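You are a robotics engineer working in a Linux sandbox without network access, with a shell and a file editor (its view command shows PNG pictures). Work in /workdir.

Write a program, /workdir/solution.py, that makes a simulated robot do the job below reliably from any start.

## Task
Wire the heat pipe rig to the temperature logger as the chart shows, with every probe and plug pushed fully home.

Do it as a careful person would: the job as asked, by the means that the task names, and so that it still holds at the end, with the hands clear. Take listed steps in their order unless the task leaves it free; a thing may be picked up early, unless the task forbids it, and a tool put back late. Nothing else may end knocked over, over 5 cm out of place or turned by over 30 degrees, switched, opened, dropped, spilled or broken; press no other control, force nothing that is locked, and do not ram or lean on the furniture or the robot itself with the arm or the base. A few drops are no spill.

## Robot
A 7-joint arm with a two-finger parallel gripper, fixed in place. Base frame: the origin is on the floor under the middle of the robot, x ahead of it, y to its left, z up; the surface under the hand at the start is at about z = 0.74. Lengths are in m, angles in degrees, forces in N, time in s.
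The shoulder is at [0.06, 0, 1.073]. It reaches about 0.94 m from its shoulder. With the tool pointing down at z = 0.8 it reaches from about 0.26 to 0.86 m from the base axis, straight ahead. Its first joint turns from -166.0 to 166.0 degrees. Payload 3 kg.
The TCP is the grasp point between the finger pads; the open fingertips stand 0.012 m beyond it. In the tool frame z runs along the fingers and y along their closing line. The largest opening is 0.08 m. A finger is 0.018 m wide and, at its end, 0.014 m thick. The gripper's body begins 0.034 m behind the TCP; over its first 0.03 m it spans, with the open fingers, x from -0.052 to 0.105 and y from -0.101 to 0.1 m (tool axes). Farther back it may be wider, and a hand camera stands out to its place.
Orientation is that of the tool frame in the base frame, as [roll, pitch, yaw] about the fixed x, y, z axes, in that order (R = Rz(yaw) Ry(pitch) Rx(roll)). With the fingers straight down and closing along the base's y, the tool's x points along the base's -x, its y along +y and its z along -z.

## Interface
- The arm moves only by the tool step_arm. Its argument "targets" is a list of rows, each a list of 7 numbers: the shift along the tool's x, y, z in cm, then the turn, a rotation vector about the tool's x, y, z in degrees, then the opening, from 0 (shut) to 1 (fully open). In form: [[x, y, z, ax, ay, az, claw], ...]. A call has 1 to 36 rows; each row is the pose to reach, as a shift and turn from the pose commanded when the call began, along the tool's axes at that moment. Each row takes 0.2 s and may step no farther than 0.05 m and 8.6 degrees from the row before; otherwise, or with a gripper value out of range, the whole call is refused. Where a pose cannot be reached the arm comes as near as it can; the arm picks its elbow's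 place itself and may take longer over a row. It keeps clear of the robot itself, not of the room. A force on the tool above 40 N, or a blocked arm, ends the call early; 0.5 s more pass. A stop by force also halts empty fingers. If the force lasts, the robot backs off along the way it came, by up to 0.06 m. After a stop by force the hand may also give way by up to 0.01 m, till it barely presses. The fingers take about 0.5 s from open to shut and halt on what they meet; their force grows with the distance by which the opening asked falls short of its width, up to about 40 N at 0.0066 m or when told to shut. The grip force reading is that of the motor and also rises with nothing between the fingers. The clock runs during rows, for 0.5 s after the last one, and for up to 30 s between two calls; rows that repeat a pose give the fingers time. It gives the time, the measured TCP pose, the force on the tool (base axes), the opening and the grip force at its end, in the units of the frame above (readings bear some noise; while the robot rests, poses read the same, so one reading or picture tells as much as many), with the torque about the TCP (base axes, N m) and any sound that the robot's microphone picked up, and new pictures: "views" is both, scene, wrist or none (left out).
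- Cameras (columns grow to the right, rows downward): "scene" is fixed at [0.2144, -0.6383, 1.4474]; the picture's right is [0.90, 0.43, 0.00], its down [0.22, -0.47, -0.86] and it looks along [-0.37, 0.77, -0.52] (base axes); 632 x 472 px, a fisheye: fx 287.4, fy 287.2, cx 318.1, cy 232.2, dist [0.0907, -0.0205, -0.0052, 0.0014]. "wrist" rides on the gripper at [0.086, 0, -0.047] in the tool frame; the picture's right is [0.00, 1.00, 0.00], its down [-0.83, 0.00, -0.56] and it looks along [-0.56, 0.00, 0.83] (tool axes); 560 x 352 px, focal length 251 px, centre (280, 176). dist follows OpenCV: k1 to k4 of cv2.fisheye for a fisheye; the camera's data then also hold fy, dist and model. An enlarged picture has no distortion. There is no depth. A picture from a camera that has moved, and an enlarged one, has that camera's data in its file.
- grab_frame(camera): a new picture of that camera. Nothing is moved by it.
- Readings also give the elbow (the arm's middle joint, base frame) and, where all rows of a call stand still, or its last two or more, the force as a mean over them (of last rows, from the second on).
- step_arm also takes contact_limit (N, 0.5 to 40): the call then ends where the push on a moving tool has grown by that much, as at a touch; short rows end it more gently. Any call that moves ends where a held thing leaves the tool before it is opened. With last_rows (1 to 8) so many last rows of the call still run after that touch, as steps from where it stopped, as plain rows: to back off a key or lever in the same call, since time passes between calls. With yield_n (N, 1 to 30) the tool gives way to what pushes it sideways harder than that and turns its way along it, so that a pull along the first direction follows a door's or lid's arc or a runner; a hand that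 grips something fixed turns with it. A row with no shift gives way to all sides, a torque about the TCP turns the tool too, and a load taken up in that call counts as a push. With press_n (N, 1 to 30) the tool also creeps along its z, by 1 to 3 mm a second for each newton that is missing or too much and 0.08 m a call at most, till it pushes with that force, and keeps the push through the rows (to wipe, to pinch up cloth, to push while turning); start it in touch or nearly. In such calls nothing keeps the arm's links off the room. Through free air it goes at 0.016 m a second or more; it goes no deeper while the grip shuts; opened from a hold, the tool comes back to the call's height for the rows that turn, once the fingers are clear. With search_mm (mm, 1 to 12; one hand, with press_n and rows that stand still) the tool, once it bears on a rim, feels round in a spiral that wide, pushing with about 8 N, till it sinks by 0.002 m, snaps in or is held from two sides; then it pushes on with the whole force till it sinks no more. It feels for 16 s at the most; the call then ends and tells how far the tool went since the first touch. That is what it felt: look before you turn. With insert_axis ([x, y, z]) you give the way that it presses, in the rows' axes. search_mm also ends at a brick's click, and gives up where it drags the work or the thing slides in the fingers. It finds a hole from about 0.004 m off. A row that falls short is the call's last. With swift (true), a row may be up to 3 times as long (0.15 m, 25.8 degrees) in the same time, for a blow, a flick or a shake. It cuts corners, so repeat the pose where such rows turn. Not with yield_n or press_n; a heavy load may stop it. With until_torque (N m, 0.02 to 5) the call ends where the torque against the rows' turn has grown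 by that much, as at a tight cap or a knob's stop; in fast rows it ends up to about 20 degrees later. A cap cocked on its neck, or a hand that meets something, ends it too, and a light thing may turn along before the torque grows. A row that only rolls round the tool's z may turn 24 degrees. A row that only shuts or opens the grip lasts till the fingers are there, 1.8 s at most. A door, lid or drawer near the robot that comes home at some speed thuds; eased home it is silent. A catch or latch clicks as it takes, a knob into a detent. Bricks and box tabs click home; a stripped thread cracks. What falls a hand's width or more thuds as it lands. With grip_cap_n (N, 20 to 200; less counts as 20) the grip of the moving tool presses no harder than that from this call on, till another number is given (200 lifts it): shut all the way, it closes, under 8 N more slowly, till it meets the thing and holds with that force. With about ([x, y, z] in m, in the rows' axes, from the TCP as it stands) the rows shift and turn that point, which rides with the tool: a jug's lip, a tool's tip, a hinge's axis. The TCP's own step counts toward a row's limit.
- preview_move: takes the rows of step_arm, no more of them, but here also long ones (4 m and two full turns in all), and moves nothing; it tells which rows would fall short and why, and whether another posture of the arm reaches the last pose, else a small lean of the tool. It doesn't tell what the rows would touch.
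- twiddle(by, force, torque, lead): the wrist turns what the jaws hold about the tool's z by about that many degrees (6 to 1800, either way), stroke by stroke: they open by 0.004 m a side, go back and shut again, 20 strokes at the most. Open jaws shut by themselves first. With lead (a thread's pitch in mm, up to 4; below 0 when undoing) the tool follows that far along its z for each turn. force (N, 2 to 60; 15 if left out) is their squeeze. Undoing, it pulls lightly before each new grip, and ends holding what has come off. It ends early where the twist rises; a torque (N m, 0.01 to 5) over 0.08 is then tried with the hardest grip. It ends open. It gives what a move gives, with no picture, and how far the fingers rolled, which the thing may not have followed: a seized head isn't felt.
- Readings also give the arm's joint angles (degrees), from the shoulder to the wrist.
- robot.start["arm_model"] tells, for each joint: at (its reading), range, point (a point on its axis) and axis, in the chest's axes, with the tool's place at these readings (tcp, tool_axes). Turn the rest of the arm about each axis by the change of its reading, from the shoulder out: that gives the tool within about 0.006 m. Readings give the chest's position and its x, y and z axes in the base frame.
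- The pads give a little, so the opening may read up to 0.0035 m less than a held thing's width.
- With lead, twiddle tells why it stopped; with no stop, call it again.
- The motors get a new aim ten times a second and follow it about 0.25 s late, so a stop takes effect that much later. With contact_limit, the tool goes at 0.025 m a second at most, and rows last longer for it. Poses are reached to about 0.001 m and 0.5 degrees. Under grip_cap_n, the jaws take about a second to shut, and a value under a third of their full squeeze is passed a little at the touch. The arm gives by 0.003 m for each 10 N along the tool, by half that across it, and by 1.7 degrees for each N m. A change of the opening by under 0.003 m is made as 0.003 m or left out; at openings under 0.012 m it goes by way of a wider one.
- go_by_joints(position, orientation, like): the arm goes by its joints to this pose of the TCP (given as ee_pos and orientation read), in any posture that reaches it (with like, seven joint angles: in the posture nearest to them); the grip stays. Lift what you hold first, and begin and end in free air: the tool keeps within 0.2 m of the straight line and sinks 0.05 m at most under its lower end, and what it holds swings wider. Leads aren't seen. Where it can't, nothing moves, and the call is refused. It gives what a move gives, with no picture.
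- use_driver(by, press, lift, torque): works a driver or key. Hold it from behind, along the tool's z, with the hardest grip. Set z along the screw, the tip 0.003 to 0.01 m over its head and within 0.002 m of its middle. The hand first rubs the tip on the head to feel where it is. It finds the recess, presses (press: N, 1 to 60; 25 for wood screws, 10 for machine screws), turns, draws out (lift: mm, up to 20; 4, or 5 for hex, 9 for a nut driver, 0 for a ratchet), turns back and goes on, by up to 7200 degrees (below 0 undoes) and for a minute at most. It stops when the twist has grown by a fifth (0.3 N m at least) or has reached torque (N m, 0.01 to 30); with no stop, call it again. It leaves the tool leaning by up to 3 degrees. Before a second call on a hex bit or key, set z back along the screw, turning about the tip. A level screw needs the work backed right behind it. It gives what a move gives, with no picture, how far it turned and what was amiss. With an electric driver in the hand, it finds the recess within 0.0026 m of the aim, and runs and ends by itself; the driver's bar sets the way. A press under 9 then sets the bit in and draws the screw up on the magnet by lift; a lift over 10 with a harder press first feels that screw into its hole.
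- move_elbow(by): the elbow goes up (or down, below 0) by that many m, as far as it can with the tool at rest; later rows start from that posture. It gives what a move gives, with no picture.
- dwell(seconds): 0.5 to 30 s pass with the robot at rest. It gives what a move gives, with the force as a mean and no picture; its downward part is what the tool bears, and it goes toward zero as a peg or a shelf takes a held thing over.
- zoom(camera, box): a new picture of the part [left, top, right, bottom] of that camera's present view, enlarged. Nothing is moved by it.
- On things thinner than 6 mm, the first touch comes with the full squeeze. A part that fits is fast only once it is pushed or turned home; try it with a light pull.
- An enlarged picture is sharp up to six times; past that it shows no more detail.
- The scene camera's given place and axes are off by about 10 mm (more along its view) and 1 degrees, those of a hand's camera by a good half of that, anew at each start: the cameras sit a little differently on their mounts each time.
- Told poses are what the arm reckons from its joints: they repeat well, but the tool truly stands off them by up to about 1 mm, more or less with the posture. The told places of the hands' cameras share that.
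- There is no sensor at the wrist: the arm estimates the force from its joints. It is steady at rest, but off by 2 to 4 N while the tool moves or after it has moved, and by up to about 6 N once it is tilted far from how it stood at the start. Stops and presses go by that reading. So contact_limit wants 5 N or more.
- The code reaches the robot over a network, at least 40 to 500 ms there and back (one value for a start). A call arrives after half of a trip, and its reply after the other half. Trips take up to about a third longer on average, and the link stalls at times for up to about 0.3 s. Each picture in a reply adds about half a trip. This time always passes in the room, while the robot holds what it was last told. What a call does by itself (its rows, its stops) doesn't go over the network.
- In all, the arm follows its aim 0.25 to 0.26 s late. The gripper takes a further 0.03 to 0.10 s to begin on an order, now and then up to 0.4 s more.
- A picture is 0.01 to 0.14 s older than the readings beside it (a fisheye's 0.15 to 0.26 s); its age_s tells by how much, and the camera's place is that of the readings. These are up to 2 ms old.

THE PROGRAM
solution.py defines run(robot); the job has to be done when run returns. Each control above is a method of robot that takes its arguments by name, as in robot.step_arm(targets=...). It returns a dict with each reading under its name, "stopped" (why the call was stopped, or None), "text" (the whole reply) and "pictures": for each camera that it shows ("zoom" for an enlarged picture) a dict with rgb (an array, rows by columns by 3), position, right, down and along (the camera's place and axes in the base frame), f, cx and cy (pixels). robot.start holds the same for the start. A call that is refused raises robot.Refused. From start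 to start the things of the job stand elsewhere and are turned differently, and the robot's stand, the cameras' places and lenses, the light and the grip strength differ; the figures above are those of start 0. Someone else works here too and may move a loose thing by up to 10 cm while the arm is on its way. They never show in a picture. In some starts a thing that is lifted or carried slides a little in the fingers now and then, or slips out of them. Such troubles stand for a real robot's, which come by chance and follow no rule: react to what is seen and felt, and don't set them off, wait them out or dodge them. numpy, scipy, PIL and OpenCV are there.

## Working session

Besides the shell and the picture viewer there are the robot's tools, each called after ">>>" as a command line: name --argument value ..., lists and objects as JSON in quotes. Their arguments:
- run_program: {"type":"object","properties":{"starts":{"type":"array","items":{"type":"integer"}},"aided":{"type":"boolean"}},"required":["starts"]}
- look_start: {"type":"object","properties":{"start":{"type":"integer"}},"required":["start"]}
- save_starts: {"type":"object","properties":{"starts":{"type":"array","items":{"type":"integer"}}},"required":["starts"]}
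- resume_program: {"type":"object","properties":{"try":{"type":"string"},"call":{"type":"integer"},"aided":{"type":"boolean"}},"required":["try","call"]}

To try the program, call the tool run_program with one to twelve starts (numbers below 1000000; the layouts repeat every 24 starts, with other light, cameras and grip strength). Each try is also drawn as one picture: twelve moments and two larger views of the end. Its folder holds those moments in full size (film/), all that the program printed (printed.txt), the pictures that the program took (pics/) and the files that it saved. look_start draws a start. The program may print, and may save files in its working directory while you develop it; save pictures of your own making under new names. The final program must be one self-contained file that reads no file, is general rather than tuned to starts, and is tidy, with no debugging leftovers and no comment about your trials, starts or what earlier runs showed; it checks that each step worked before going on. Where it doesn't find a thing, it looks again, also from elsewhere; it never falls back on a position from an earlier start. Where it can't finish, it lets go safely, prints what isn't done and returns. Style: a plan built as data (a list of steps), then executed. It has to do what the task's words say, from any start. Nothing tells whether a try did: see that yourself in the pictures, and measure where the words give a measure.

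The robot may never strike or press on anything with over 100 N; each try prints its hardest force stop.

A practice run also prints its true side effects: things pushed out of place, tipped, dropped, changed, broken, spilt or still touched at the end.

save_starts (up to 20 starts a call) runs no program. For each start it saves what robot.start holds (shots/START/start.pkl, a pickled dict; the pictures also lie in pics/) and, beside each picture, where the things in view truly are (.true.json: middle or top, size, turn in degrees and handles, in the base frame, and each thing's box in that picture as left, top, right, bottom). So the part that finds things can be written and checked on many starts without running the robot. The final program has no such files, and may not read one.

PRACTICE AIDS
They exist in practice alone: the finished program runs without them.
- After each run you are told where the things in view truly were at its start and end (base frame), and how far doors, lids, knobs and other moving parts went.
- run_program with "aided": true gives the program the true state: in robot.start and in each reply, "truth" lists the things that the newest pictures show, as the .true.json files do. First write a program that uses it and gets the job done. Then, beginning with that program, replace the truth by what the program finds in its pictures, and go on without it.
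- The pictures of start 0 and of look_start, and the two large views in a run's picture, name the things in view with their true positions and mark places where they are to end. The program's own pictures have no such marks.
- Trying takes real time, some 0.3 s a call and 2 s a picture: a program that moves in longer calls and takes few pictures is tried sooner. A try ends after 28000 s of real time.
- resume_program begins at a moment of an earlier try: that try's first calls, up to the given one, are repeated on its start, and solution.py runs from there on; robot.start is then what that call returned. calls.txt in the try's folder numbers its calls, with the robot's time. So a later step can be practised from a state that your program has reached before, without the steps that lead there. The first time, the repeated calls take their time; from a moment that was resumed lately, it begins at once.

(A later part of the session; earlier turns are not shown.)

```bash
cd /workdir && ls && wc -l src/*.py && cat src/e_grips.py
```

```text
__pycache__
build.sh
devlib.py
dv.py
ed.py
exp.py
exp1.py
exp2.py
exp3.py
exp4.py
exp5.py
exp6.py
exp7.py
exp8.py
exp9.py
ins.py
lg.py
mkexp.py
mkheld.py
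mont.py
pics
rect.py
rm.py
runs
shots
slides.py
solution.py
src
src_v012
src_v016
src_v026
start0
sv.py
t1.py
t10.py
t11.py
t12.py
t13.py
t14.py
t15.py
t16.py
t17.py
t18.py
t19.py
t2.py
t20.py
t21.py
t22.py
t23.py
t24.py
t25.py
t26.py
t3.py
t4.py
t5.py
t6.py
t7.py
t8.py
t9.py
tri.py
v
  410 src/a_base.py
  159 src/b_units.py
   67 src/b_zchart.py
  210 src/c_ends.py
   74 src/d_trace.py
   24 src/dev_rec.py
  290 src/e_grips.py
  485 src/f_job.py
 1719 total


# ---------------------------------------------------------------- choosing grips and places

HAND_HULL = np.vstack([grid([-0.052], span(0.03, 0.015), [-0.04]),
                       grid(span(0.03, 0.02) * 0.75, span(0.103, 0.0103), [-0.034, -0.064]),
                       grid([0.06, 0.105], span(0.06, 0.02), [-0.034, -0.064]),
                       grid([-0.009, 0.009], span(0.04, 0.01), [-0.012, 0.012])])


@dataclass(frozen=True)
class Hold:
    """A way to hold an end. Only a straight hold leaves the pins free to go into a socket."""
    turn: float                 # of the end against the hand
    tilt: float
    back: float                 # of the TCP from the body's middle
    lift: float                 # of the TCP over the body's middle
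    gap: float                  # under the fingers
    width: float
    play: float                 # between the open fingers and the body
    cost: float
    skew: float = 0.0           # of the hand against the end, till the fingers turn it square

    @property
    def straight(self):
        return self.turn == 0

    @property
    def opening(self):
        return self.width + self.play + 0.0005 * abs(self.skew)

    def hand_pose(self, centre, heading):
        facing = heading - self.turn
        return pose(centre - self.back * direction(facing) + self.lift * UP, facing, self.tilt)

    def finger_prints(self, goal):
        """Points under the open fingers and under their way in."""
        aside = np.linspace(self.width / 2 + 0.002, self.opening / 2 + 0.014, 7)
        ahead = 0.012 * np.sin(np.radians(self.tilt)) + span(0.009, 0.003)
        model = grid(ahead, np.r_[-aside, aside], [-self.lift])
        return placed(goal[None, [0, 1, 3]], model)[0] + goal[2] * UP

    def camera_print(self, goal):
        """The points of the camera's underside that come down as low as an end's top."""
        underside = np.vstack([grid([x], span(0.03, 0.01), [z]) for x, z in ((0.07, -0.034), (0.085, -0.042), (0.1, -0.05))])
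        points = goal[:3] + underside @ tool_axes(*goal[3:]).T
        return points[points[:, 2] < goal[2] - self.lift + BODY_HEIGHT / 2 + 0.002]


def holds_for(kind, straight_tilt):
    """The ways to hold such an end, the best first."""
    def lift(tilt, gap):        # with the fingers' lowest corner so far over the table
        return 0.012 * np.cos(np.radians(tilt)) + 0.009 * np.sin(np.radians(tilt)) + gap - BODY_HEIGHT / 2

    if kind is CABLE:
        return [Hold(turn, tilt, 0.0, lift(tilt, 0.005), 0.0, kind.width, 0.018, 0.0)
                for turn in (0, 180) for tilt in (RIG_TILT, 15)]
    # Each choice with its cost.
    stances = ((0, straight_tilt), 0), ((0, LOGGER_TILT), 1), ((180, RIG_TILT), 3)
    backs = (0.0, 0), (0.005, 0.5)
    gaps = (0.0012, 0), (0.0052, 0.3)
    plays = (0.013, 0), (0.007, 0.5)
    across = []
    for choice in itertools.product(stances, backs, gaps, plays):
        ((turn, tilt), back, gap, play), costs = zip(*choice)
        across.append(Hold(turn, tilt, back + tilt / 4600, lift(tilt, gap), gap, kind.width, play, sum(costs)))
    lengthwise = [Hold(turn, tilt, kind.width / 2 + back, height, 0.005, BODY_LENGTH, 0.013, cost)
                  for turn in (90, -90)
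                  for tilt, back, height, cost in ((23, 0.002, 0.0125, 3), (30, 0.004, 0.011, 3.5))]
    return across + lengthwise


def drags_in(tried):
    return sum(hold.width == CABLE.width for hold in tried)


def usual_tilt(kind):
    return RIG_TILT if kind is PROBE else LOGGER_TILT


def cheapest(options):
    """Of (cost, choice) pairs, the choice that costs least; None if there is none."""
    return min(options, key=lambda option: option[0], default=(0, None))[1]


@dataclass(frozen=True)
class Wish:
    """What is asked of the place where an end is laid down."""
    pull: float = -0.06         # at least so far ahead, which draws its lead along
    away: float = 0.0           # at least so far from where it lay


@dataclass
class Bench:
    """The two units, and the ends that sit in their sockets."""
    rig: Unit
    logger: Unit
    seated: dict = field(default_factory=dict)

    @property
    def table(self):
        return self.logger.middle[2] - SOCKET_HEIGHT

    @property
    def heading(self):
        return self.logger.heading

    def point(self, along, out, height=0.0):
        """From midway between the units, on the table: to the right, out in front, and up."""
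        return self.logger.point(self.logger.local(self.rig.middle)[0] / 2 + along, out, height - SOCKET_HEIGHT)

    def local(self, points):
        along, out = self.logger.local(points)
        along = along - self.logger.local(self.rig.middle)[0] / 2
        return along, np.where(along > 0, out, self.rig.local(points)[1])

    def home(self, socket):
        """An end as it sits when fully home in the socket."""
        unit = getattr(self, socket.unit)
        centre = unit.socket(socket.index) - BODY_LENGTH / 2 * direction(unit.heading)
        return lying(socket.kind, centre, unit.heading)

    def tilt_for(self, socket):
        """The least lean of the hand that lets the arm push an end home there."""
        home = self.home(socket)
        deepest = home.centre + max(PUSHES) * direction(home.heading)
        for tilt in np.arange(RIG_TILT if socket.unit == "rig" else LOGGER_TILT, MOST_TILT, 2):
            if spare_reach(holds_for(socket.kind, tilt)[0].hand_pose(deepest, home.heading)) > 0.002:
                return tilt
        return MOST_TILT

    def beside_units(self, points, margin):
        return np.all([np.abs(unit.local(points)[0]) > unit.extent[0] + margin for unit in (self.rig, self.logger)], 0)

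    def on_table(self, points):
        along, out = self.local(points)
        return (np.abs(along) < 0.65) & (out > 0.005 - 0.1 * self.beside_units(points, 0.02)) & (out < TABLE_DEPTH)

    def exposure(self, point):
        """How likely the cables of wired leads will come to lie there."""
        along, out = self.local(point)
        return ramp(abs(along + 0.04), 0.27, 0.2) * ramp(out, 0.25, 0.19)

    def room(self, goal):
        """How far the hand stays off the units' faces and the seated ends at this pose."""
        hull = goal[:3] + HAND_HULL @ tool_axes(*goal[3:]).T
        along, out = self.local(hull)
        for end in self.seated.values():
            beside = np.abs(along - self.local(end.centre)[0]) < end.kind.width / 2 + 0.008
            out = out - (BODY_LENGTH + BOOT_LENGTH) * (beside & (hull[:, 2] < end.centre[2] + 0.012))
        return np.min(out + 0.035 * self.beside_units(hull, 0.035))

    def admits(self, goal, margin=0.003):
        return spare_reach(goal) > 0.008 and wrist_allows(goal) and self.room(goal) > margin


class Scene:
    """The loose ends in a view, and what lies around them."""

    def __init__(self, bench, sight, least_score):
        self.bench, self.view, self.sight, self.ends = bench, sight.view, sight, []
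        for end in sight.matches(bench.table + BODY_HEIGHT / 2, self.may_lie_at):
            known = sum(other.kind is end.kind for other in [*self.ends, *bench.seated])
            if end.score > least_score and known < NUMBER_OF[end.kind] and not any(map(end.overlaps, self.ends)):
                self.ends.append(end)

    def may_lie_at(self, points):
        allowed = self.bench.on_table(points)
        for end in self.bench.seated.values():
            for part in (end.centre, end.boot):
                seeming = self.view.on_level(self.view.project(part), self.bench.table + BODY_HEIGHT / 2)
                allowed &= np.linalg.norm(points - seeming, axis=-1) > 0.014
        return allowed

    def of_kind(self, kind):
        return [end for end in self.ends if end.kind is kind]

    def cables_around(self, end):
        """A picture of the cables, less this end and the start of its own cable."""
        cables = 1 - self.sight.colours["steel"]
        body = CORNERS * [BODY_LENGTH / 2 + 0.001, end.kind.width / 2 + 0.001, BODY_HEIGHT / 2]
        stub = CORNERS * [0.015, 0.005, 0.003] - [BODY_LENGTH / 2 + BOOT_LENGTH + 0.012, 0, 0]
        for part in (body, stub):
            cv2.fillConvexPoly(cables, cv2.convexHull(np.round(self.view.project(end.points(part))).astype(np.int32)), 0)
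        return cables

    def cover(self, cables, points):
        points = np.array(points)
        points[..., 2] = self.bench.table + 0.004
        return float(sample(cables, self.view.project(points), outside=0.1).mean())

    def neighbour_at(self, end, points, margin):
        """An end other than this one whose body, pins or boot lie under any of the points; or None."""
        for other in self.ends:
            if np.any(np.linalg.norm(other.centre - points, axis=1) < 0.045) and not other.overlaps(end):
                if np.any(other.covers(points, 0.003 + margin, margin) | other.covers(points, 0.011 + margin, margin - 0.004)):
                    return other
        return None

    def in_the_way(self, end, hold, margin=0.001):
        goal = hold.hand_pose(end.centre, end.heading + hold.skew)
        return self.neighbour_at(end, np.vstack([hold.finger_prints(goal), hold.camera_print(goal)]), margin)

    def is_free(self, end):
        hold = self.best_hold(end, usual_tilt(end.kind))
        return hold is not None and self.in_the_way(end, hold) is None

    def best_hold(self, end, tilt, tried=()):
        """The hold that meets least on its way down, preferring those not tried yet; or None."""
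        cables, options = self.cables_around(end), []
        for plain, skew in itertools.product(holds_for(end.kind, tilt), span(30, 5)):
            hold = replace(plain, skew=skew)
            goal = hold.hand_pose(end.centre, end.heading + skew)
            if self.bench.admits(goal):
                cover = self.cover(cables, hold.finger_prints(goal))
                cost = hold.cost + (skew / 9) ** 2 + 8 * bool(self.in_the_way(end, hold))
                cost += 6 * cover + 2 * (hold.gap < 0.004 and cover > 0.01)
                cost += sum(2.0 * (old.turn == hold.turn) + 1.0 * (replace(old, skew=0) == plain)
                            for old in tried if old.width != CABLE.width)
                options.append((cost, hold))
        return cheapest(options)

    def free_place(self, end, hold, tilt, wish, anchors):
        """The end as it would lie on a bare spot where a straight hold has room; or None."""
        bench, cables, options = self.bench, self.cables_around(end), []
        along, _ = bench.local(end.centre)
        side = np.sign(wrap(end.heading - bench.heading)) or 1
        for shift, out, turn in grid(span(0.15, 0.015), np.arange(0.16, TABLE_DEPTH - 0.07, 0.008), [90, 70]):
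            laid = lying(end.kind, bench.point(along + shift, out, BODY_HEIGHT / 2), bench.heading + side * turn)
            way = laid.centre - end.centre
            gain = way @ direction(end.heading)
            if gain >= wish.pull and np.linalg.norm(way) >= wish.away and abs(along + shift) < 0.5:
                if all(np.linalg.norm(laid.boot - anchor.boot) < LEASH for anchor in anchors):
                    options.append((15 * (np.linalg.norm(way) + max(-gain, 0)) + 1.5 * bench.exposure(laid.centre), laid))
        best, straight = (np.inf, None), holds_for(end.kind, tilt)[0]
        for cost, laid in sorted(options, key=lambda option: option[0]):
            if cost > best[0]:
                break
            goal, regrip = (h.hand_pose(laid.centre, laid.heading) for h in (hold, straight))
            prints = np.vstack([straight.finger_prints(regrip), hold.finger_prints(goal)])
            cost += 25 * self.cover(cables, laid.bed) + 6 * self.cover(cables, prints)
            taken = np.vstack([laid.bed, prints, straight.camera_print(regrip), hold.camera_print(goal)])
            cost += 10 * bool(self.neighbour_at(end, taken, 0.006))
            cost += 6 * bool(self.neighbour_at(end, trailing_cable(laid, end), 0.008))
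            if cost < best[0] and bench.admits(goal) and bench.admits(regrip) and spare_reach(regrip) > 0.025:
                best = (cost, laid)
        return best[1]

    def cable_grip(self, end, tried):
        """(piece, hold, length of cable to the end) for the handiest piece of the end's cable; or None."""
        cables, options = self.cables_around(end), []
        pieces = cable_pieces(self.sight, end, self.bench.table + 0.003, CABLE_LENGTH - 0.06)
        misses = drags_in(tried) % 3
        for k, plain, skew in itertools.product(range(5, len(pieces)), holds_for(CABLE, 0), span(40, 20)):
            piece, hold = pieces[k], replace(plain, skew=skew)
            goal = hold.hand_pose(piece.centre, piece.heading + skew)
            if self.bench.admits(goal) and not self.in_the_way(piece, hold, 0.003):
                beside = plain.finger_prints(plain.hand_pose(piece.centre, piece.heading))
                cost = abs(k - 7 - 6 * misses) / 10 + abs(skew) / 30 + 40 * self.cover(cables, beside)
                options.append((cost, (piece, hold, 0.005 * k + 0.03)))
        return cheapest(options)

    def drag_goal(self, end, grip, length):
        """Where to take the hand from its grip on the cable, so that the end trails to a bare spot; or None."""
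        bench, cables, options = self.bench, self.cables_around(end), []
        for heading, way in grid(np.arange(0, 360, 15), [0.06, 0.09, 0.12, 0.16]):
            goal = pose(grip[:3] + way * direction(heading), *grip[3:])
            along, out = bench.local(goal[:3])
            moved = np.linalg.norm((end.centre - goal[:3])[:2]) - length
            if 0.12 < out < TABLE_DEPTH - 0.05 and bench.admits(goal):
                toward = bearing(end.centre - goal[:3])
                trailed = lying(end.kind, end.centre - max(moved, 0) * direction(toward), toward)
                cost = 10 * way + 4 * abs(along) + 150 * max(0.05 - moved, 0) + 25 * self.cover(cables, trailed.bed)
                cost += 40 * max(0.14 - bench.local(trailed.centre)[1], 0)
                cost += 4 * bool(self.neighbour_at(end, np.vstack([trailed.bed, goal[:3]]), 0.012))
                options.append((cost, goal))
        return cheapest(options)

    def far_end(self, end):
        """A stand-in for the unseen other end of this one's lead, where the cable is lost from sight."""
        last = cable_pieces(self.sight, end, self.bench.table + 0.003, CABLE_LENGTH - 0.03)[-1:] or [end]
        ahead = last[0].heading + 180
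        return lying(end.kind, last[0].centre + (BODY_LENGTH / 2 + BOOT_LENGTH) * direction(ahead), ahead)


def trailing_cable(laid, end):
    """Points where the cable will fall when the end is laid there: straight back, or toward where it ran."""
    behind = np.arange(0.03, 0.2, 0.01)[:, None]
    former = end.centre - 0.25 * direction(end.heading)
    return np.vstack([laid.centre - behind * direction(heading) for heading in (laid.heading, bearing(laid.centre - former))])
```

```bash
cd /workdir && cat src/f_job.py | head -520
```

```text
# ---------------------------------------------------------------- the job

@dataclass(frozen=True)
class Socket:
    label: str
    unit: str
    index: int
    kind: Kind


HEATER, SUPPLY = Socket("HEATER", "rig", 0, RED_PLUG), Socket("SUPPLY", "logger", 0, RED_PLUG)
POINTS = {letter: Socket(letter, "rig", index + 1, PROBE) for index, letter in enumerate("ABCD")}
CHANNELS = {digit: Socket(f"CH {digit}", "logger", int(digit), YELLOW_PLUG) for digit in "1234"}


@dataclass(frozen=True)
class Lead:
    """A lead that is still to be wired."""
    ends: list                  # for the rig and for the logger; None if not in view
    certainty: float            # that they share a cable


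class Job:
    """The steps of the job, and what the robot has learnt of the bench so far."""

    def __init__(self, robot):
        self.robot, self.arm, self.camera = robot, Arm(robot), Camera(robot)
        self.bench = None
        self.chart = {}         # the logger's socket for each of the rig's
        self.known_leads = []   # probes and plugs that are sure to share a cable
        self.laid_down = []     # ends whose cables were laid over the others

    # Finding and measuring.

    def find_bench(self):
        arm, camera = self.arm, self.camera
        arm.opening = FULL_OPENING
        logger = spot_logger(camera.view(camera.lens))
        for side, tilt in itertools.product((15, 65, -35, 115, -85), (10, 25)):
            if logger is None:
                arm.travel(pose(0.42 * direction(side) + 1.1 * UP, side, tilt), 1.1)
                logger = spot_logger(camera.look())
            for lean, distance in ((50, 0.42), (42, 0.36), (55, 0.5)) if logger else ():
                arm.travel(camera_pose(logger.point(-0.17), logger.heading, lean, distance), 1.0)
                view = camera.look()
                logger = spot_logger(view) or logger
                rig = spot_rig(view, logger)
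                if rig:
                    self.bench = Bench(rig, logger)
                    table = self.bench.point(*grid(span(0.25, 0.01), 0.1 + span(0.08, 0.01)).T)
                    camera.learn_colour_cast(view, table)
                    arm.straighten()
                    return
            logger = None
        raise Trouble("the rig and the logger were not found")

    def read_chart(self):
        """The chart stands behind the units; its red line joins the only two red sockets."""
        bench = self.bench
        plane = bench.point(span(0.3, 0.0008)[None], -0.15, np.arange(0.38, 0.05, -0.0008)[:, None])
        for along, lean, distance in ((0, 70, 0.52), (0, 64, 0.45), (-0.1, 72, 0.55), (0.1, 72, 0.55)):
            self.arm.travel(camera_pose(bench.point(along - 0.03, -0.17, 0.18), bench.heading, lean, distance), 1.0)
            corners = bench.point(*grid([along - 0.28, along + 0.22], [-0.1, -0.24], [0.08, 0.34]).T)
            view = self.camera.look_at(self.arm, corners)
            wiring = read_wiring(sample(view.rgb, view.project(plane)))
            if wiring:
                self.chart = {HEATER: SUPPLY} | {POINTS[letter]: CHANNELS[digit] for letter, digit in wiring.items()}
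                print("The chart reads:", ", ".join(f"{a.label} to {b.label}" for a, b in self.chart.items()))
                return
        raise Trouble("the chart could not be read")

    def measure_sockets(self):
        """Finds the sockets and the camera's true mount from close views of the holes."""
        units, views = [self.bench.rig, self.bench.logger], []
        rounds = ([(1, 25, 58), (1, -25, 58), (0, 40, 55), (0, 0, 28), (0, -40, 55), (0, 0, 66)],
                  [(0, 20, 45), (0, -20, 45), (1, 0, 45), (1, -15, 65)])
        for viewpoints in rounds:
            self.camera.mount = np.zeros(6)
            for k, turn, lean in viewpoints:
                goal = camera_pose(units[k].middle, units[k].heading + turn, lean, 0.21)
                if spare_reach(goal) > 0.01:
                    self.arm.travel(goal, 0.0)
                    self.arm.raise_elbow()
                    face = units[k].point(*grid([-0.15, 0.15], [0], [-0.025, 0.04]).T)
                    views.append((self.camera.look_at(self.arm, face), k))
            mount = np.zeros(6)
            for slack in (0.018, 0.008, 0.002):
                sightings = [(view, k, find_holes(view.remounted(mount), units[k], slack)) for view, k in views]
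                units, mount, error = adjust(units, sightings)
            counts = [sum(len(found) >= 4 for _, k, found in sightings if k == unit) for unit in (0, 1)]
            if error < 0.0005 and min(counts) >= 2:
                self.bench, self.camera.mount = Bench(*units), mount
                return
        raise Trouble("the sockets could not be measured")

    def survey(self, viewpoint=0):
        """The whole table, seen from high above."""
        bench = self.bench
        spot = bench.point((-0.02, -0.14, 0.1)[viewpoint % 3], 0.08)
        self.arm.travel(camera_pose(spot, bench.heading, 18, 0.56), bench.table + 0.15, opening=FULL_OPENING)
        self.arm.straighten()
        return Scene(bench, Sight(self.camera.panorama(rows=(0, 1)), bench.point(0, 0.15)), FAINT_SCORE)

    # Taking and leaving one end.

    def look_closely(self, end, hold):
        """From over the end: the scene around it, and the end as it shows there."""
        self.arm.travel(hold.hand_pose(end.centre + HOVER * UP, end.heading + hold.skew),
                        self.bench.table + 0.15, opening=FULL_OPENING)
        self.arm.raise_elbow()
        view = self.camera.look_at(self.arm, end.surroundings(0.045))
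        scene = Scene(self.bench, Sight(view, end.centre), LEAST_SCORE)
        lenient = Sight(view, end.centre, least_colour=0.3)
        guesses = [end] + [other for other in scene.of_kind(end.kind)
                           if 0.004 < np.linalg.norm(other.centre - end.centre) < 0.015]
        return scene, max(map(lenient.refit, guesses), key=lambda fit: fit.score)

    def pick_up(self, scene, end, tilt, tried):
        """Takes the end after a last close look at it, and gives the hold."""
        hold = scene.best_hold(end, tilt, tried)
        for _ in range(3):
            planned = hold
            scene, end = self.look_closely(end, planned)
            if end.score > FAINT_SCORE - 0.1 and drags_in(tried) < 3 and scene.sight.shows_cable_on(end):
                raise Covered(f"a cable lies on the {end.kind.name}")
            hold = scene.best_hold(end, tilt, tried)
            if end.score < FAINT_SCORE or hold is None:
                tried.append(planned)
                raise Trouble(f"the {end.kind.name} is not where it was seen")
            if hold.turn == planned.turn:
                break
        tried.append(hold)
        self.close_on(hold, end)
        if end.kind is YELLOW_PLUG and hold.width == end.kind.width and abs(self.arm.width - BODY_HEIGHT) < 0.002:
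            self.topple()
            raise Trouble("the yellow plug stood on its narrow side")
        self.check_grip(hold)
        self.arm.move(self.arm.at_height(self.bench.table + CARRY_HEIGHT), speed=0.1)
        self.check_grip(hold)
        return hold

    def close_on(self, hold, end):
        """Comes down round the end, by feel at the last, and shuts the fingers."""
        arm, goal = self.arm, hold.hand_pose(end.centre, end.heading + hold.skew)
        arm.move(raised(goal, 0.05), raised(goal, 0.022), opening=hold.opening, speed=0.12)
        if not arm.go(goal, contact_limit=12, speed=0.013) and arm.position[2] > goal[2] + 0.003:
            raise Trouble(f"the fingers met something beside the {end.kind.name}")
        arm.grip(0.0)

    def check_grip(self, hold):
        slack = 0.002 if hold.straight else 0.006
        if abs(self.arm.width + 0.0008 - hold.width) > slack:
            raise Trouble(f"the fingers hold {self.arm.width * 1000:.0f} mm instead of {hold.width * 1000:.0f} mm")

    def topple(self):
        """Lays flat what stands between the fingers, by a sideways push against its top."""
        arm = self.arm
        aside = direction(arm.aim[3] + 90)
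        aside *= -np.sign(aside @ direction(self.bench.heading)) or 1
        arm.grip(arm.width + 0.02)
        arm.move(arm.at_height(self.bench.table + 0.032), speed=0.05)
        arm.go(arm.shifted(0.032 * aside), contact_limit=12)

    def lay_down(self, goal):
        arm = self.arm
        arm.move(raised(goal, arm.aim[2] - goal[2]), raised(goal, 0.012), speed=0.12)
        arm.go(raised(goal, 0.001), contact_limit=10, speed=0.013)
        self.let_go()

    def let_go(self):
        self.arm.grip(min(self.arm.width + 0.009, FULL_OPENING))
        self.arm.go(raised(self.arm.aim, 0.06), speed=0.12)

    def put_aside(self):
        """After a mishap: lays down whatever the fingers hold in the open, and rises."""
        arm, bench = self.arm, self.bench
        if arm.opening == 0 and arm.width > 0.003 and arm.position[2] > bench.table + 0.03:
            along, out = bench.local(arm.position)
            goal = pose(bench.point(along, max(out, 0.16), 0.03), *arm.aim[3:])
            arm.go(raised(goal, arm.aim[2] - goal[2]), goal, speed=0.1)
            arm.go(arm.at_height(bench.table + 0.017), contact_limit=10, speed=0.013)
        if arm.position[2] < bench.table + 0.15:
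            self.let_go()

    def drag(self, scene, end, tried):
        """Draws an end that can't be taken as it lies into the open, by its cable."""
        arm, choice = self.arm, scene.cable_grip(end, tried)
        tried.append(holds_for(CABLE, 0)[0])
        if choice is None:
            raise Trouble(f"the {end.kind.name} lies out of the hand's reach")
        piece, hold, length = choice
        grip = hold.hand_pose(piece.centre, piece.heading + hold.skew)
        goal = scene.drag_goal(end, grip, length)
        if goal is None:
            raise Trouble(f"there is no free place for the {end.kind.name}")
        arm.travel(raised(grip, 0.05), self.bench.table + 0.15)
        self.close_on(hold, piece)
        print("drag", end.kind.name, np.round(self.bench.local(end.centre), 3), np.round(self.bench.local(grip[:3]), 3), np.round(self.bench.local(goal[:3]), 3), hold.skew, arm.width)  # DEBUG
        if not 0.001 < arm.width < 0.006:
            raise Trouble("the fingers missed the cable")
        arm.go(raised(grip, 0.022), raised(goal, 0.022), raised(goal, 0.008), contact_limit=9)
        self.let_go()

    # Plugging in.

    def insert(self, hold, socket):
        """Brings the held end to the socket, feels for the holes and pushes it home."""
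        arm, home = self.arm, self.bench.home(socket)
        inward, pin = direction(home.heading), socket.kind.pin

        def standing_off(gap, height=0.0):
            return hold.hand_pose(home.centre - gap * inward + height * UP, home.heading)

        waiting = standing_off(0.07, CARRY_HEIGHT - SOCKET_HEIGHT - hold.lift)
        arm.move(waiting, speed=0.12)
        arm.raise_elbow()
        arm.move(standing_off(pin + 0.025, 0.008), standing_off(pin + 0.006), speed=0.06)
        self.check_grip(hold)
        arm.heard_snap = False
        found = arm.feel_for_hole(inward)
        print(socket.label, "miss", np.round((standing_off(0)[:3] - arm.position) @ body_axes(home.state[3:]) * 1000, 1), hold.tilt, arm.heard_snap, end=" ")  # DEBUG
        self.check_grip(hold)
        gap = self.gap_left(hold, socket)
        if arm.heard_snap or gap < pin - 0.003:
            felt = pose(arm.position + max(gap, 0) * inward, home.heading, hold.tilt)
            self.push(felt if found else standing_off(0), PUSHES[:1])
            if not arm.heard_snap and self.gap_left(hold, socket) < pin - 0.006:
                self.push_from_behind(socket, min(gap, pin - 0.006))
                if not arm.heard_snap:
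                    arm.grip(socket.kind.width + 0.008)
                    arm.move(standing_off(0.004), speed=0.03)
                    arm.grip(0.0)
        print()  # DEBUG
        if not arm.heard_snap:
            arm.move(arm.shifted(-0.03 * inward), waiting, speed=0.04)
            raise Trouble(f"the {socket.kind.name} did not go home in {socket.label}")
        self.bench.seated[socket] = home
        self.let_go()

    def gap_left(self, hold, socket):
        home = self.bench.home(socket)
        return float((hold.hand_pose(home.centre, home.heading)[:3] - self.arm.position) @ direction(home.heading))

    def push(self, bottom, pushes):
        """Pushes on beyond the pose where the end is home, harder and harder till it snaps in."""
        arm, inward = self.arm, direction(bottom[3])
        for beyond in pushes:
            arm.go(pose(bottom[:3] + beyond * inward, *bottom[3:]), speed=0.008)
            print("->", round((bottom[:3] - arm.position) @ inward * 1000, 1), round(arm.push_along(inward)), arm.heard_snap, end=" ")  # DEBUG
            if arm.heard_snap:
                break
        arm.go(pose(arm.position, *bottom[3:]))

    def push_from_behind(self, socket, gap):
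        """For an end that slides in the grip: the fingers straddle its boot and bear on its back."""
        arm, home, tilt = self.arm, self.bench.home(socket), self.bench.tilt_for(socket)
        back = home.points([-BODY_LENGTH / 2, 0, -0.003])
        bottom = pose(back - tool_axes(home.heading, tilt) @ FINGER_CORNER, home.heading, tilt)
        behind = pose(bottom[:3] - (max(gap, 0) + 0.004) * direction(home.heading), home.heading, tilt)
        arm.grip(socket.kind.width + 0.008)
        arm.move(behind, speed=0.03)
        arm.grip(BOOT_WIDTH + 0.001)
        self.push(bottom, PUSHES)
        arm.go(behind, speed=0.03)

    def carry(self, scene, end, tried, socket=None, wish=Wish()):
        """Takes the end and seats it; lays it down in the open if that is wished or the hold isn't straight."""
        bench = self.bench
        tilt = bench.tilt_for(socket) if socket else usual_tilt(end.kind)
        hold = self.pick_up(scene, end, tilt, tried)
        if socket and hold.straight and wish == Wish():
            self.insert(hold, socket)
            laid = bench.seated[socket]
        else:
            anchors = [other for other in self.waiting_ends() if other.kind.cable_colour == end.kind.cable_colour
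                       and np.linalg.norm(other.boot - end.boot) < CABLE_LENGTH]
            laid = scene.free_place(end, hold, tilt, wish, anchors) or scene.free_place(end, hold, tilt, Wish(-0.2), anchors)
            if laid is None:
                raise Trouble(f"there is no free place for the {end.kind.name}")
            print("moved", end.kind.name, hold.turn, hold.skew, wish.pull, wish.away, np.round(bench.local(end.centre), 3), np.round(bench.local(laid.centre), 3))  # DEBUG
            self.lay_down(hold.hand_pose(laid.centre, laid.heading))
            self.laid_down.append(laid)
        self.known_leads = [[laid if old is end else old for old in lead] for lead in self.known_leads]
        tried.clear()

    def work_on(self, scene, end, tried, socket=None, wish=Wish()):
        """One go at an end: carries it if it can be had, or else does one thing to get at it."""
        hold = scene.best_hold(end, self.bench.tilt_for(socket) if socket else usual_tilt(end.kind))
        neighbour = hold and scene.in_the_way(end, hold, 0.001 + 0.003 * min(len(tried), 2))
        if neighbour and scene.is_free(neighbour):
            print("neighbour", end=" ")  # DEBUG
            end, socket, wish = neighbour, None, Wish(away=0.04)
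        try:
            if hold is None or not end.score or len(tried) % 4 == 3:
                self.drag(scene, end, tried)
            else:
                try:
                    self.carry(scene, end, tried, socket, wish)
                except Covered:
                    print("covered", end=" ")  # DEBUG
                    self.drag(scene, end, tried)
        except Trouble as trouble:
            print(f"Trying again: {trouble}.")
            self.put_aside()

    # Whole leads.

    def clear_faces(self):
        """Moves the ends that lie close under the sockets out into the open."""
        bench, tried = self.bench, []
        for _ in range(10):
            scene = self.survey()
            close = {end: out for end in scene.ends if (out := bench.local(end.centre)[1]) < 0.09}
            if not close or len(tried) > 4:
                return
            self.work_on(scene, max(close, key=close.get), tried)

    def waiting_ends(self):
        """The seated ends whose leads are still loose at the other end."""
        seated = self.bench.seated
        return [seated.get(a) or seated.get(b) for a, b in self.chart.items() if (a in seated) != (b in seated)]

    def red_leads(self, scene):
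        if HEATER not in self.unwired():
            return []
        loose = sorted(scene.of_kind(RED_PLUG), key=lambda end: self.bench.local(end.centre)[0]) + [None, None]
        return [Lead([self.bench.seated.get(socket) or loose.pop(0) for socket in (HEATER, SUPPLY)], np.inf)]

    def yellow_leads(self, scene):
        """Pairs the probes and plugs that are not yet wired, by following their cables."""
        count = len(set(self.unwired()) - {HEATER})
        probes, plugs = ([end for end in self.waiting_ends() + scene.ends if end.kind is kind]
                         for kind in (PROBE, YELLOW_PLUG))
        cables, costs = cable_map(scene.sight, scene.ends), np.full((count, count), UNSEEN)
        for row, probe in enumerate(probes):
            costs[row, :len(plugs)] = follow_cable(scene.view, cables, self.bench.table + 0.003, probe, plugs)
        for (row, probe), (column, plug) in itertools.product(enumerate(probes), enumerate(plugs)):
            costs[row, column] -= 25 * any(probe.lies_as(a) and plug.lies_as(b) for a, b in self.known_leads)
        columns, margins = pair_up(costs)
        if count and margins.min() < 40: print("   costs", np.round(costs).astype(int).tolist(), np.round(margins))  # DEBUG
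        probes, plugs = probes + [None] * count, plugs + [None] * count
        leads = [Lead([probe, plugs[column]], margin) for probe, column, margin in zip(probes, columns, margins)]
        self.known_leads = [lead.ends for lead in leads if all(lead.ends) and lead.certainty > SURE]
        return leads

    def sockets_for(self, lead):
        """The two sockets that the lead is to join, or None."""
        seated = self.bench.seated
        for sockets in self.chart.items():
            if all(end is seated[socket] if socket in seated else end.kind is socket.kind and end not in seated.values()
                   for end, socket in zip(lead.ends, sockets)):
                return sockets
        return None

    def rank(self, lead):
        """A begun lead comes first, then one that others would bury, then those on top or near the faces."""
        def rank_of(end):
            on_top = any(end.lies_as(laid, slack=3) for laid in self.laid_down)
            return (0.05 if on_top else self.bench.local(end.centre)[1]) - 0.25 * self.bench.exposure(end.centre)
        return sum(-1 if end in self.bench.seated.values() else rank_of(end) for end in lead.ends)

    def wire_one_lead(self):
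        """Puts one more lead between two sockets that the chart joins."""
        left, tried, viewpoint, detours = len(self.unwired()), [], 0, 0
        for _ in range(18 * bool(left)):
            scene = self.survey(viewpoint)
            leads = self.red_leads(scene) + self.yellow_leads(scene)
            singles = [a or b for a, b in (lead.ends for lead in leads) if bool(a) != bool(b)]
            whole = sorted((lead for lead in leads if all(lead.ends) and self.sockets_for(lead)), key=self.rank)
            if singles or any(end.score < LEAST_SCORE for end in scene.ends): print("seen", [(end.kind.name[0], round(end.score, 2)) for end in scene.ends])  # DEBUG
            if not whole or singles and viewpoint < 3:
                viewpoint += 1
                if singles and viewpoint > 1:
                    self.work_on(scene, scene.far_end(singles[viewpoint % len(singles)]), tried)
                continue
            lead = whole[len(tried) // 5 % len(whole)]
            sockets = self.sockets_for(lead)
            side, wish = int(sockets[0] in self.bench.seated), Wish()
            if detours < 4 and side == 0 and not self.within_reach(lead.ends[1]):
                wish = Wish(pull=0.05)
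            elif detours < 4 and sockets[1 - side] in self.bench.seated and lead.certainty < SURE:
                wish = Wish(pull=-0.1, away=0.07)       # so that the cables part and can be told apart
            detours += wish != Wish()
            self.work_on(scene, lead.ends[side], tried, sockets[side], wish)
            if len(self.unwired()) < left:
                return
        if left:
            raise Trouble("none of the loose leads could be wired")

    def within_reach(self, end):
        hold = holds_for(end.kind, LOGGER_TILT)[0]
        return end in self.bench.seated.values() or spare_reach(hold.hand_pose(end.centre, end.heading)) > 0.03

    # The last check.

    def doubtful_ends(self):
        """{socket: gap} for the ends that are not seen to sit fully home."""
        bench, doubtful = self.bench, {}
        for unit in (bench.rig, bench.logger):
            self.arm.travel(camera_pose(unit.point(0, 0.02), unit.heading, 35, 0.28), bench.table + 0.15,
                            opening=FULL_OPENING)
            for socket, home in bench.seated.items():
                if socket.unit == unit.name:
                    sight = Sight(self.camera.look_at(self.arm, home.surroundings(0.035)), home.centre, 0.3)
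                    gaps = np.arange(-0.001, socket.kind.pin, 0.0003)
                    states = home.state - np.c_[gaps[:, None] * direction(home.heading), np.zeros((len(gaps), 3))]
                    scores = sight.score(socket.kind, states)
                    print(f"{socket.label}:{gaps[np.argmax(scores)] * 1000:.1f}/{scores.max():.2f}", end=" ")  # DEBUG
                    if gaps[np.argmax(scores)] > 0.002 or scores.max() < 0.35:
                        doubtful[socket] = gaps[np.argmax(scores)]
        print()  # DEBUG
        return doubtful

    def press_again(self, socket, gap):
        """Feels for the end in the socket and pushes it home. Tells whether it was there."""
        arm, home = self.arm, self.bench.home(socket)
        hold = replace(holds_for(socket.kind, self.bench.tilt_for(socket))[0], play=0.009)
        end = replace(home, state=home.state - np.r_[gap * direction(home.heading), 0, 0, 0])
        arm.travel(raised(hold.hand_pose(end.centre, end.heading), HOVER), self.bench.table + 0.15)
        try:
            self.close_on(hold, end)
            there = arm.width > hold.width / 2
            if there:
                arm.heard_snap = False
                self.push(hold.hand_pose(home.centre, home.heading), PUSHES)
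        finally:
            self.let_go()
        return there

    def check_wiring(self):
        """Looks at every end, presses those that seem to stand out, and wires anew what is missing."""
        pressed = set()
        for _ in range(3):
            doubtful = {socket: gap for socket, gap in self.doubtful_ends().items() if socket not in pressed}
            for socket, gap in doubtful.items():
                if self.press_again(socket, gap):
                    pressed.add(socket)
                else:
                    del self.bench.seated[socket]
            if not doubtful and not self.unwired():
                return
            for _ in self.unwired():
                self.wire_one_lead()

    def unwired(self):
        return [a for a, b in self.chart.items() if a not in self.bench.seated or b not in self.bench.seated]

    def withdraw(self):
        """Leaves the hand empty and high over the table."""
        if self.bench:
            self.put_aside()
            self.arm.travel(pose(self.bench.point(0, 0.2, 0.35), self.bench.heading, 0), self.bench.table + 0.15)


@dataclass(frozen=True)
class Step:
    what: str
    action: Callable
    vital: bool = False         # whether the later steps depend on it


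PLAN = [Step("find the rig and the logger", Job.find_bench, vital=True),
        Step("read the chart", Job.read_chart, vital=True),
        Step("measure the sockets", Job.measure_sockets, vital=True),
        Step("clear the table under the sockets", Job.clear_faces),
        *(Step(f"wire the {nth} lead", Job.wire_one_lead) for nth in ("first", "second", "third", "fourth", "fifth")),
        Step("check the wiring", Job.check_wiring),
        Step("take the hand away", Job.withdraw)]


def run(robot):
    job = Job(robot)
    for step in PLAN:
        try:
            step.action(job)
        except (Trouble, robot.Refused) as trouble:
            print(f"Could not {step.what}: {trouble}.")
            if step.vital:
                print("Not done: no lead is wired.")
                return
            job.put_aside()
    missing = [f"{socket.label} to {job.chart[socket].label}" for socket in job.unwired()]
    print(f"Not done: {', '.join(missing)}." if missing else "All five leads are wired, with every end home.")
```

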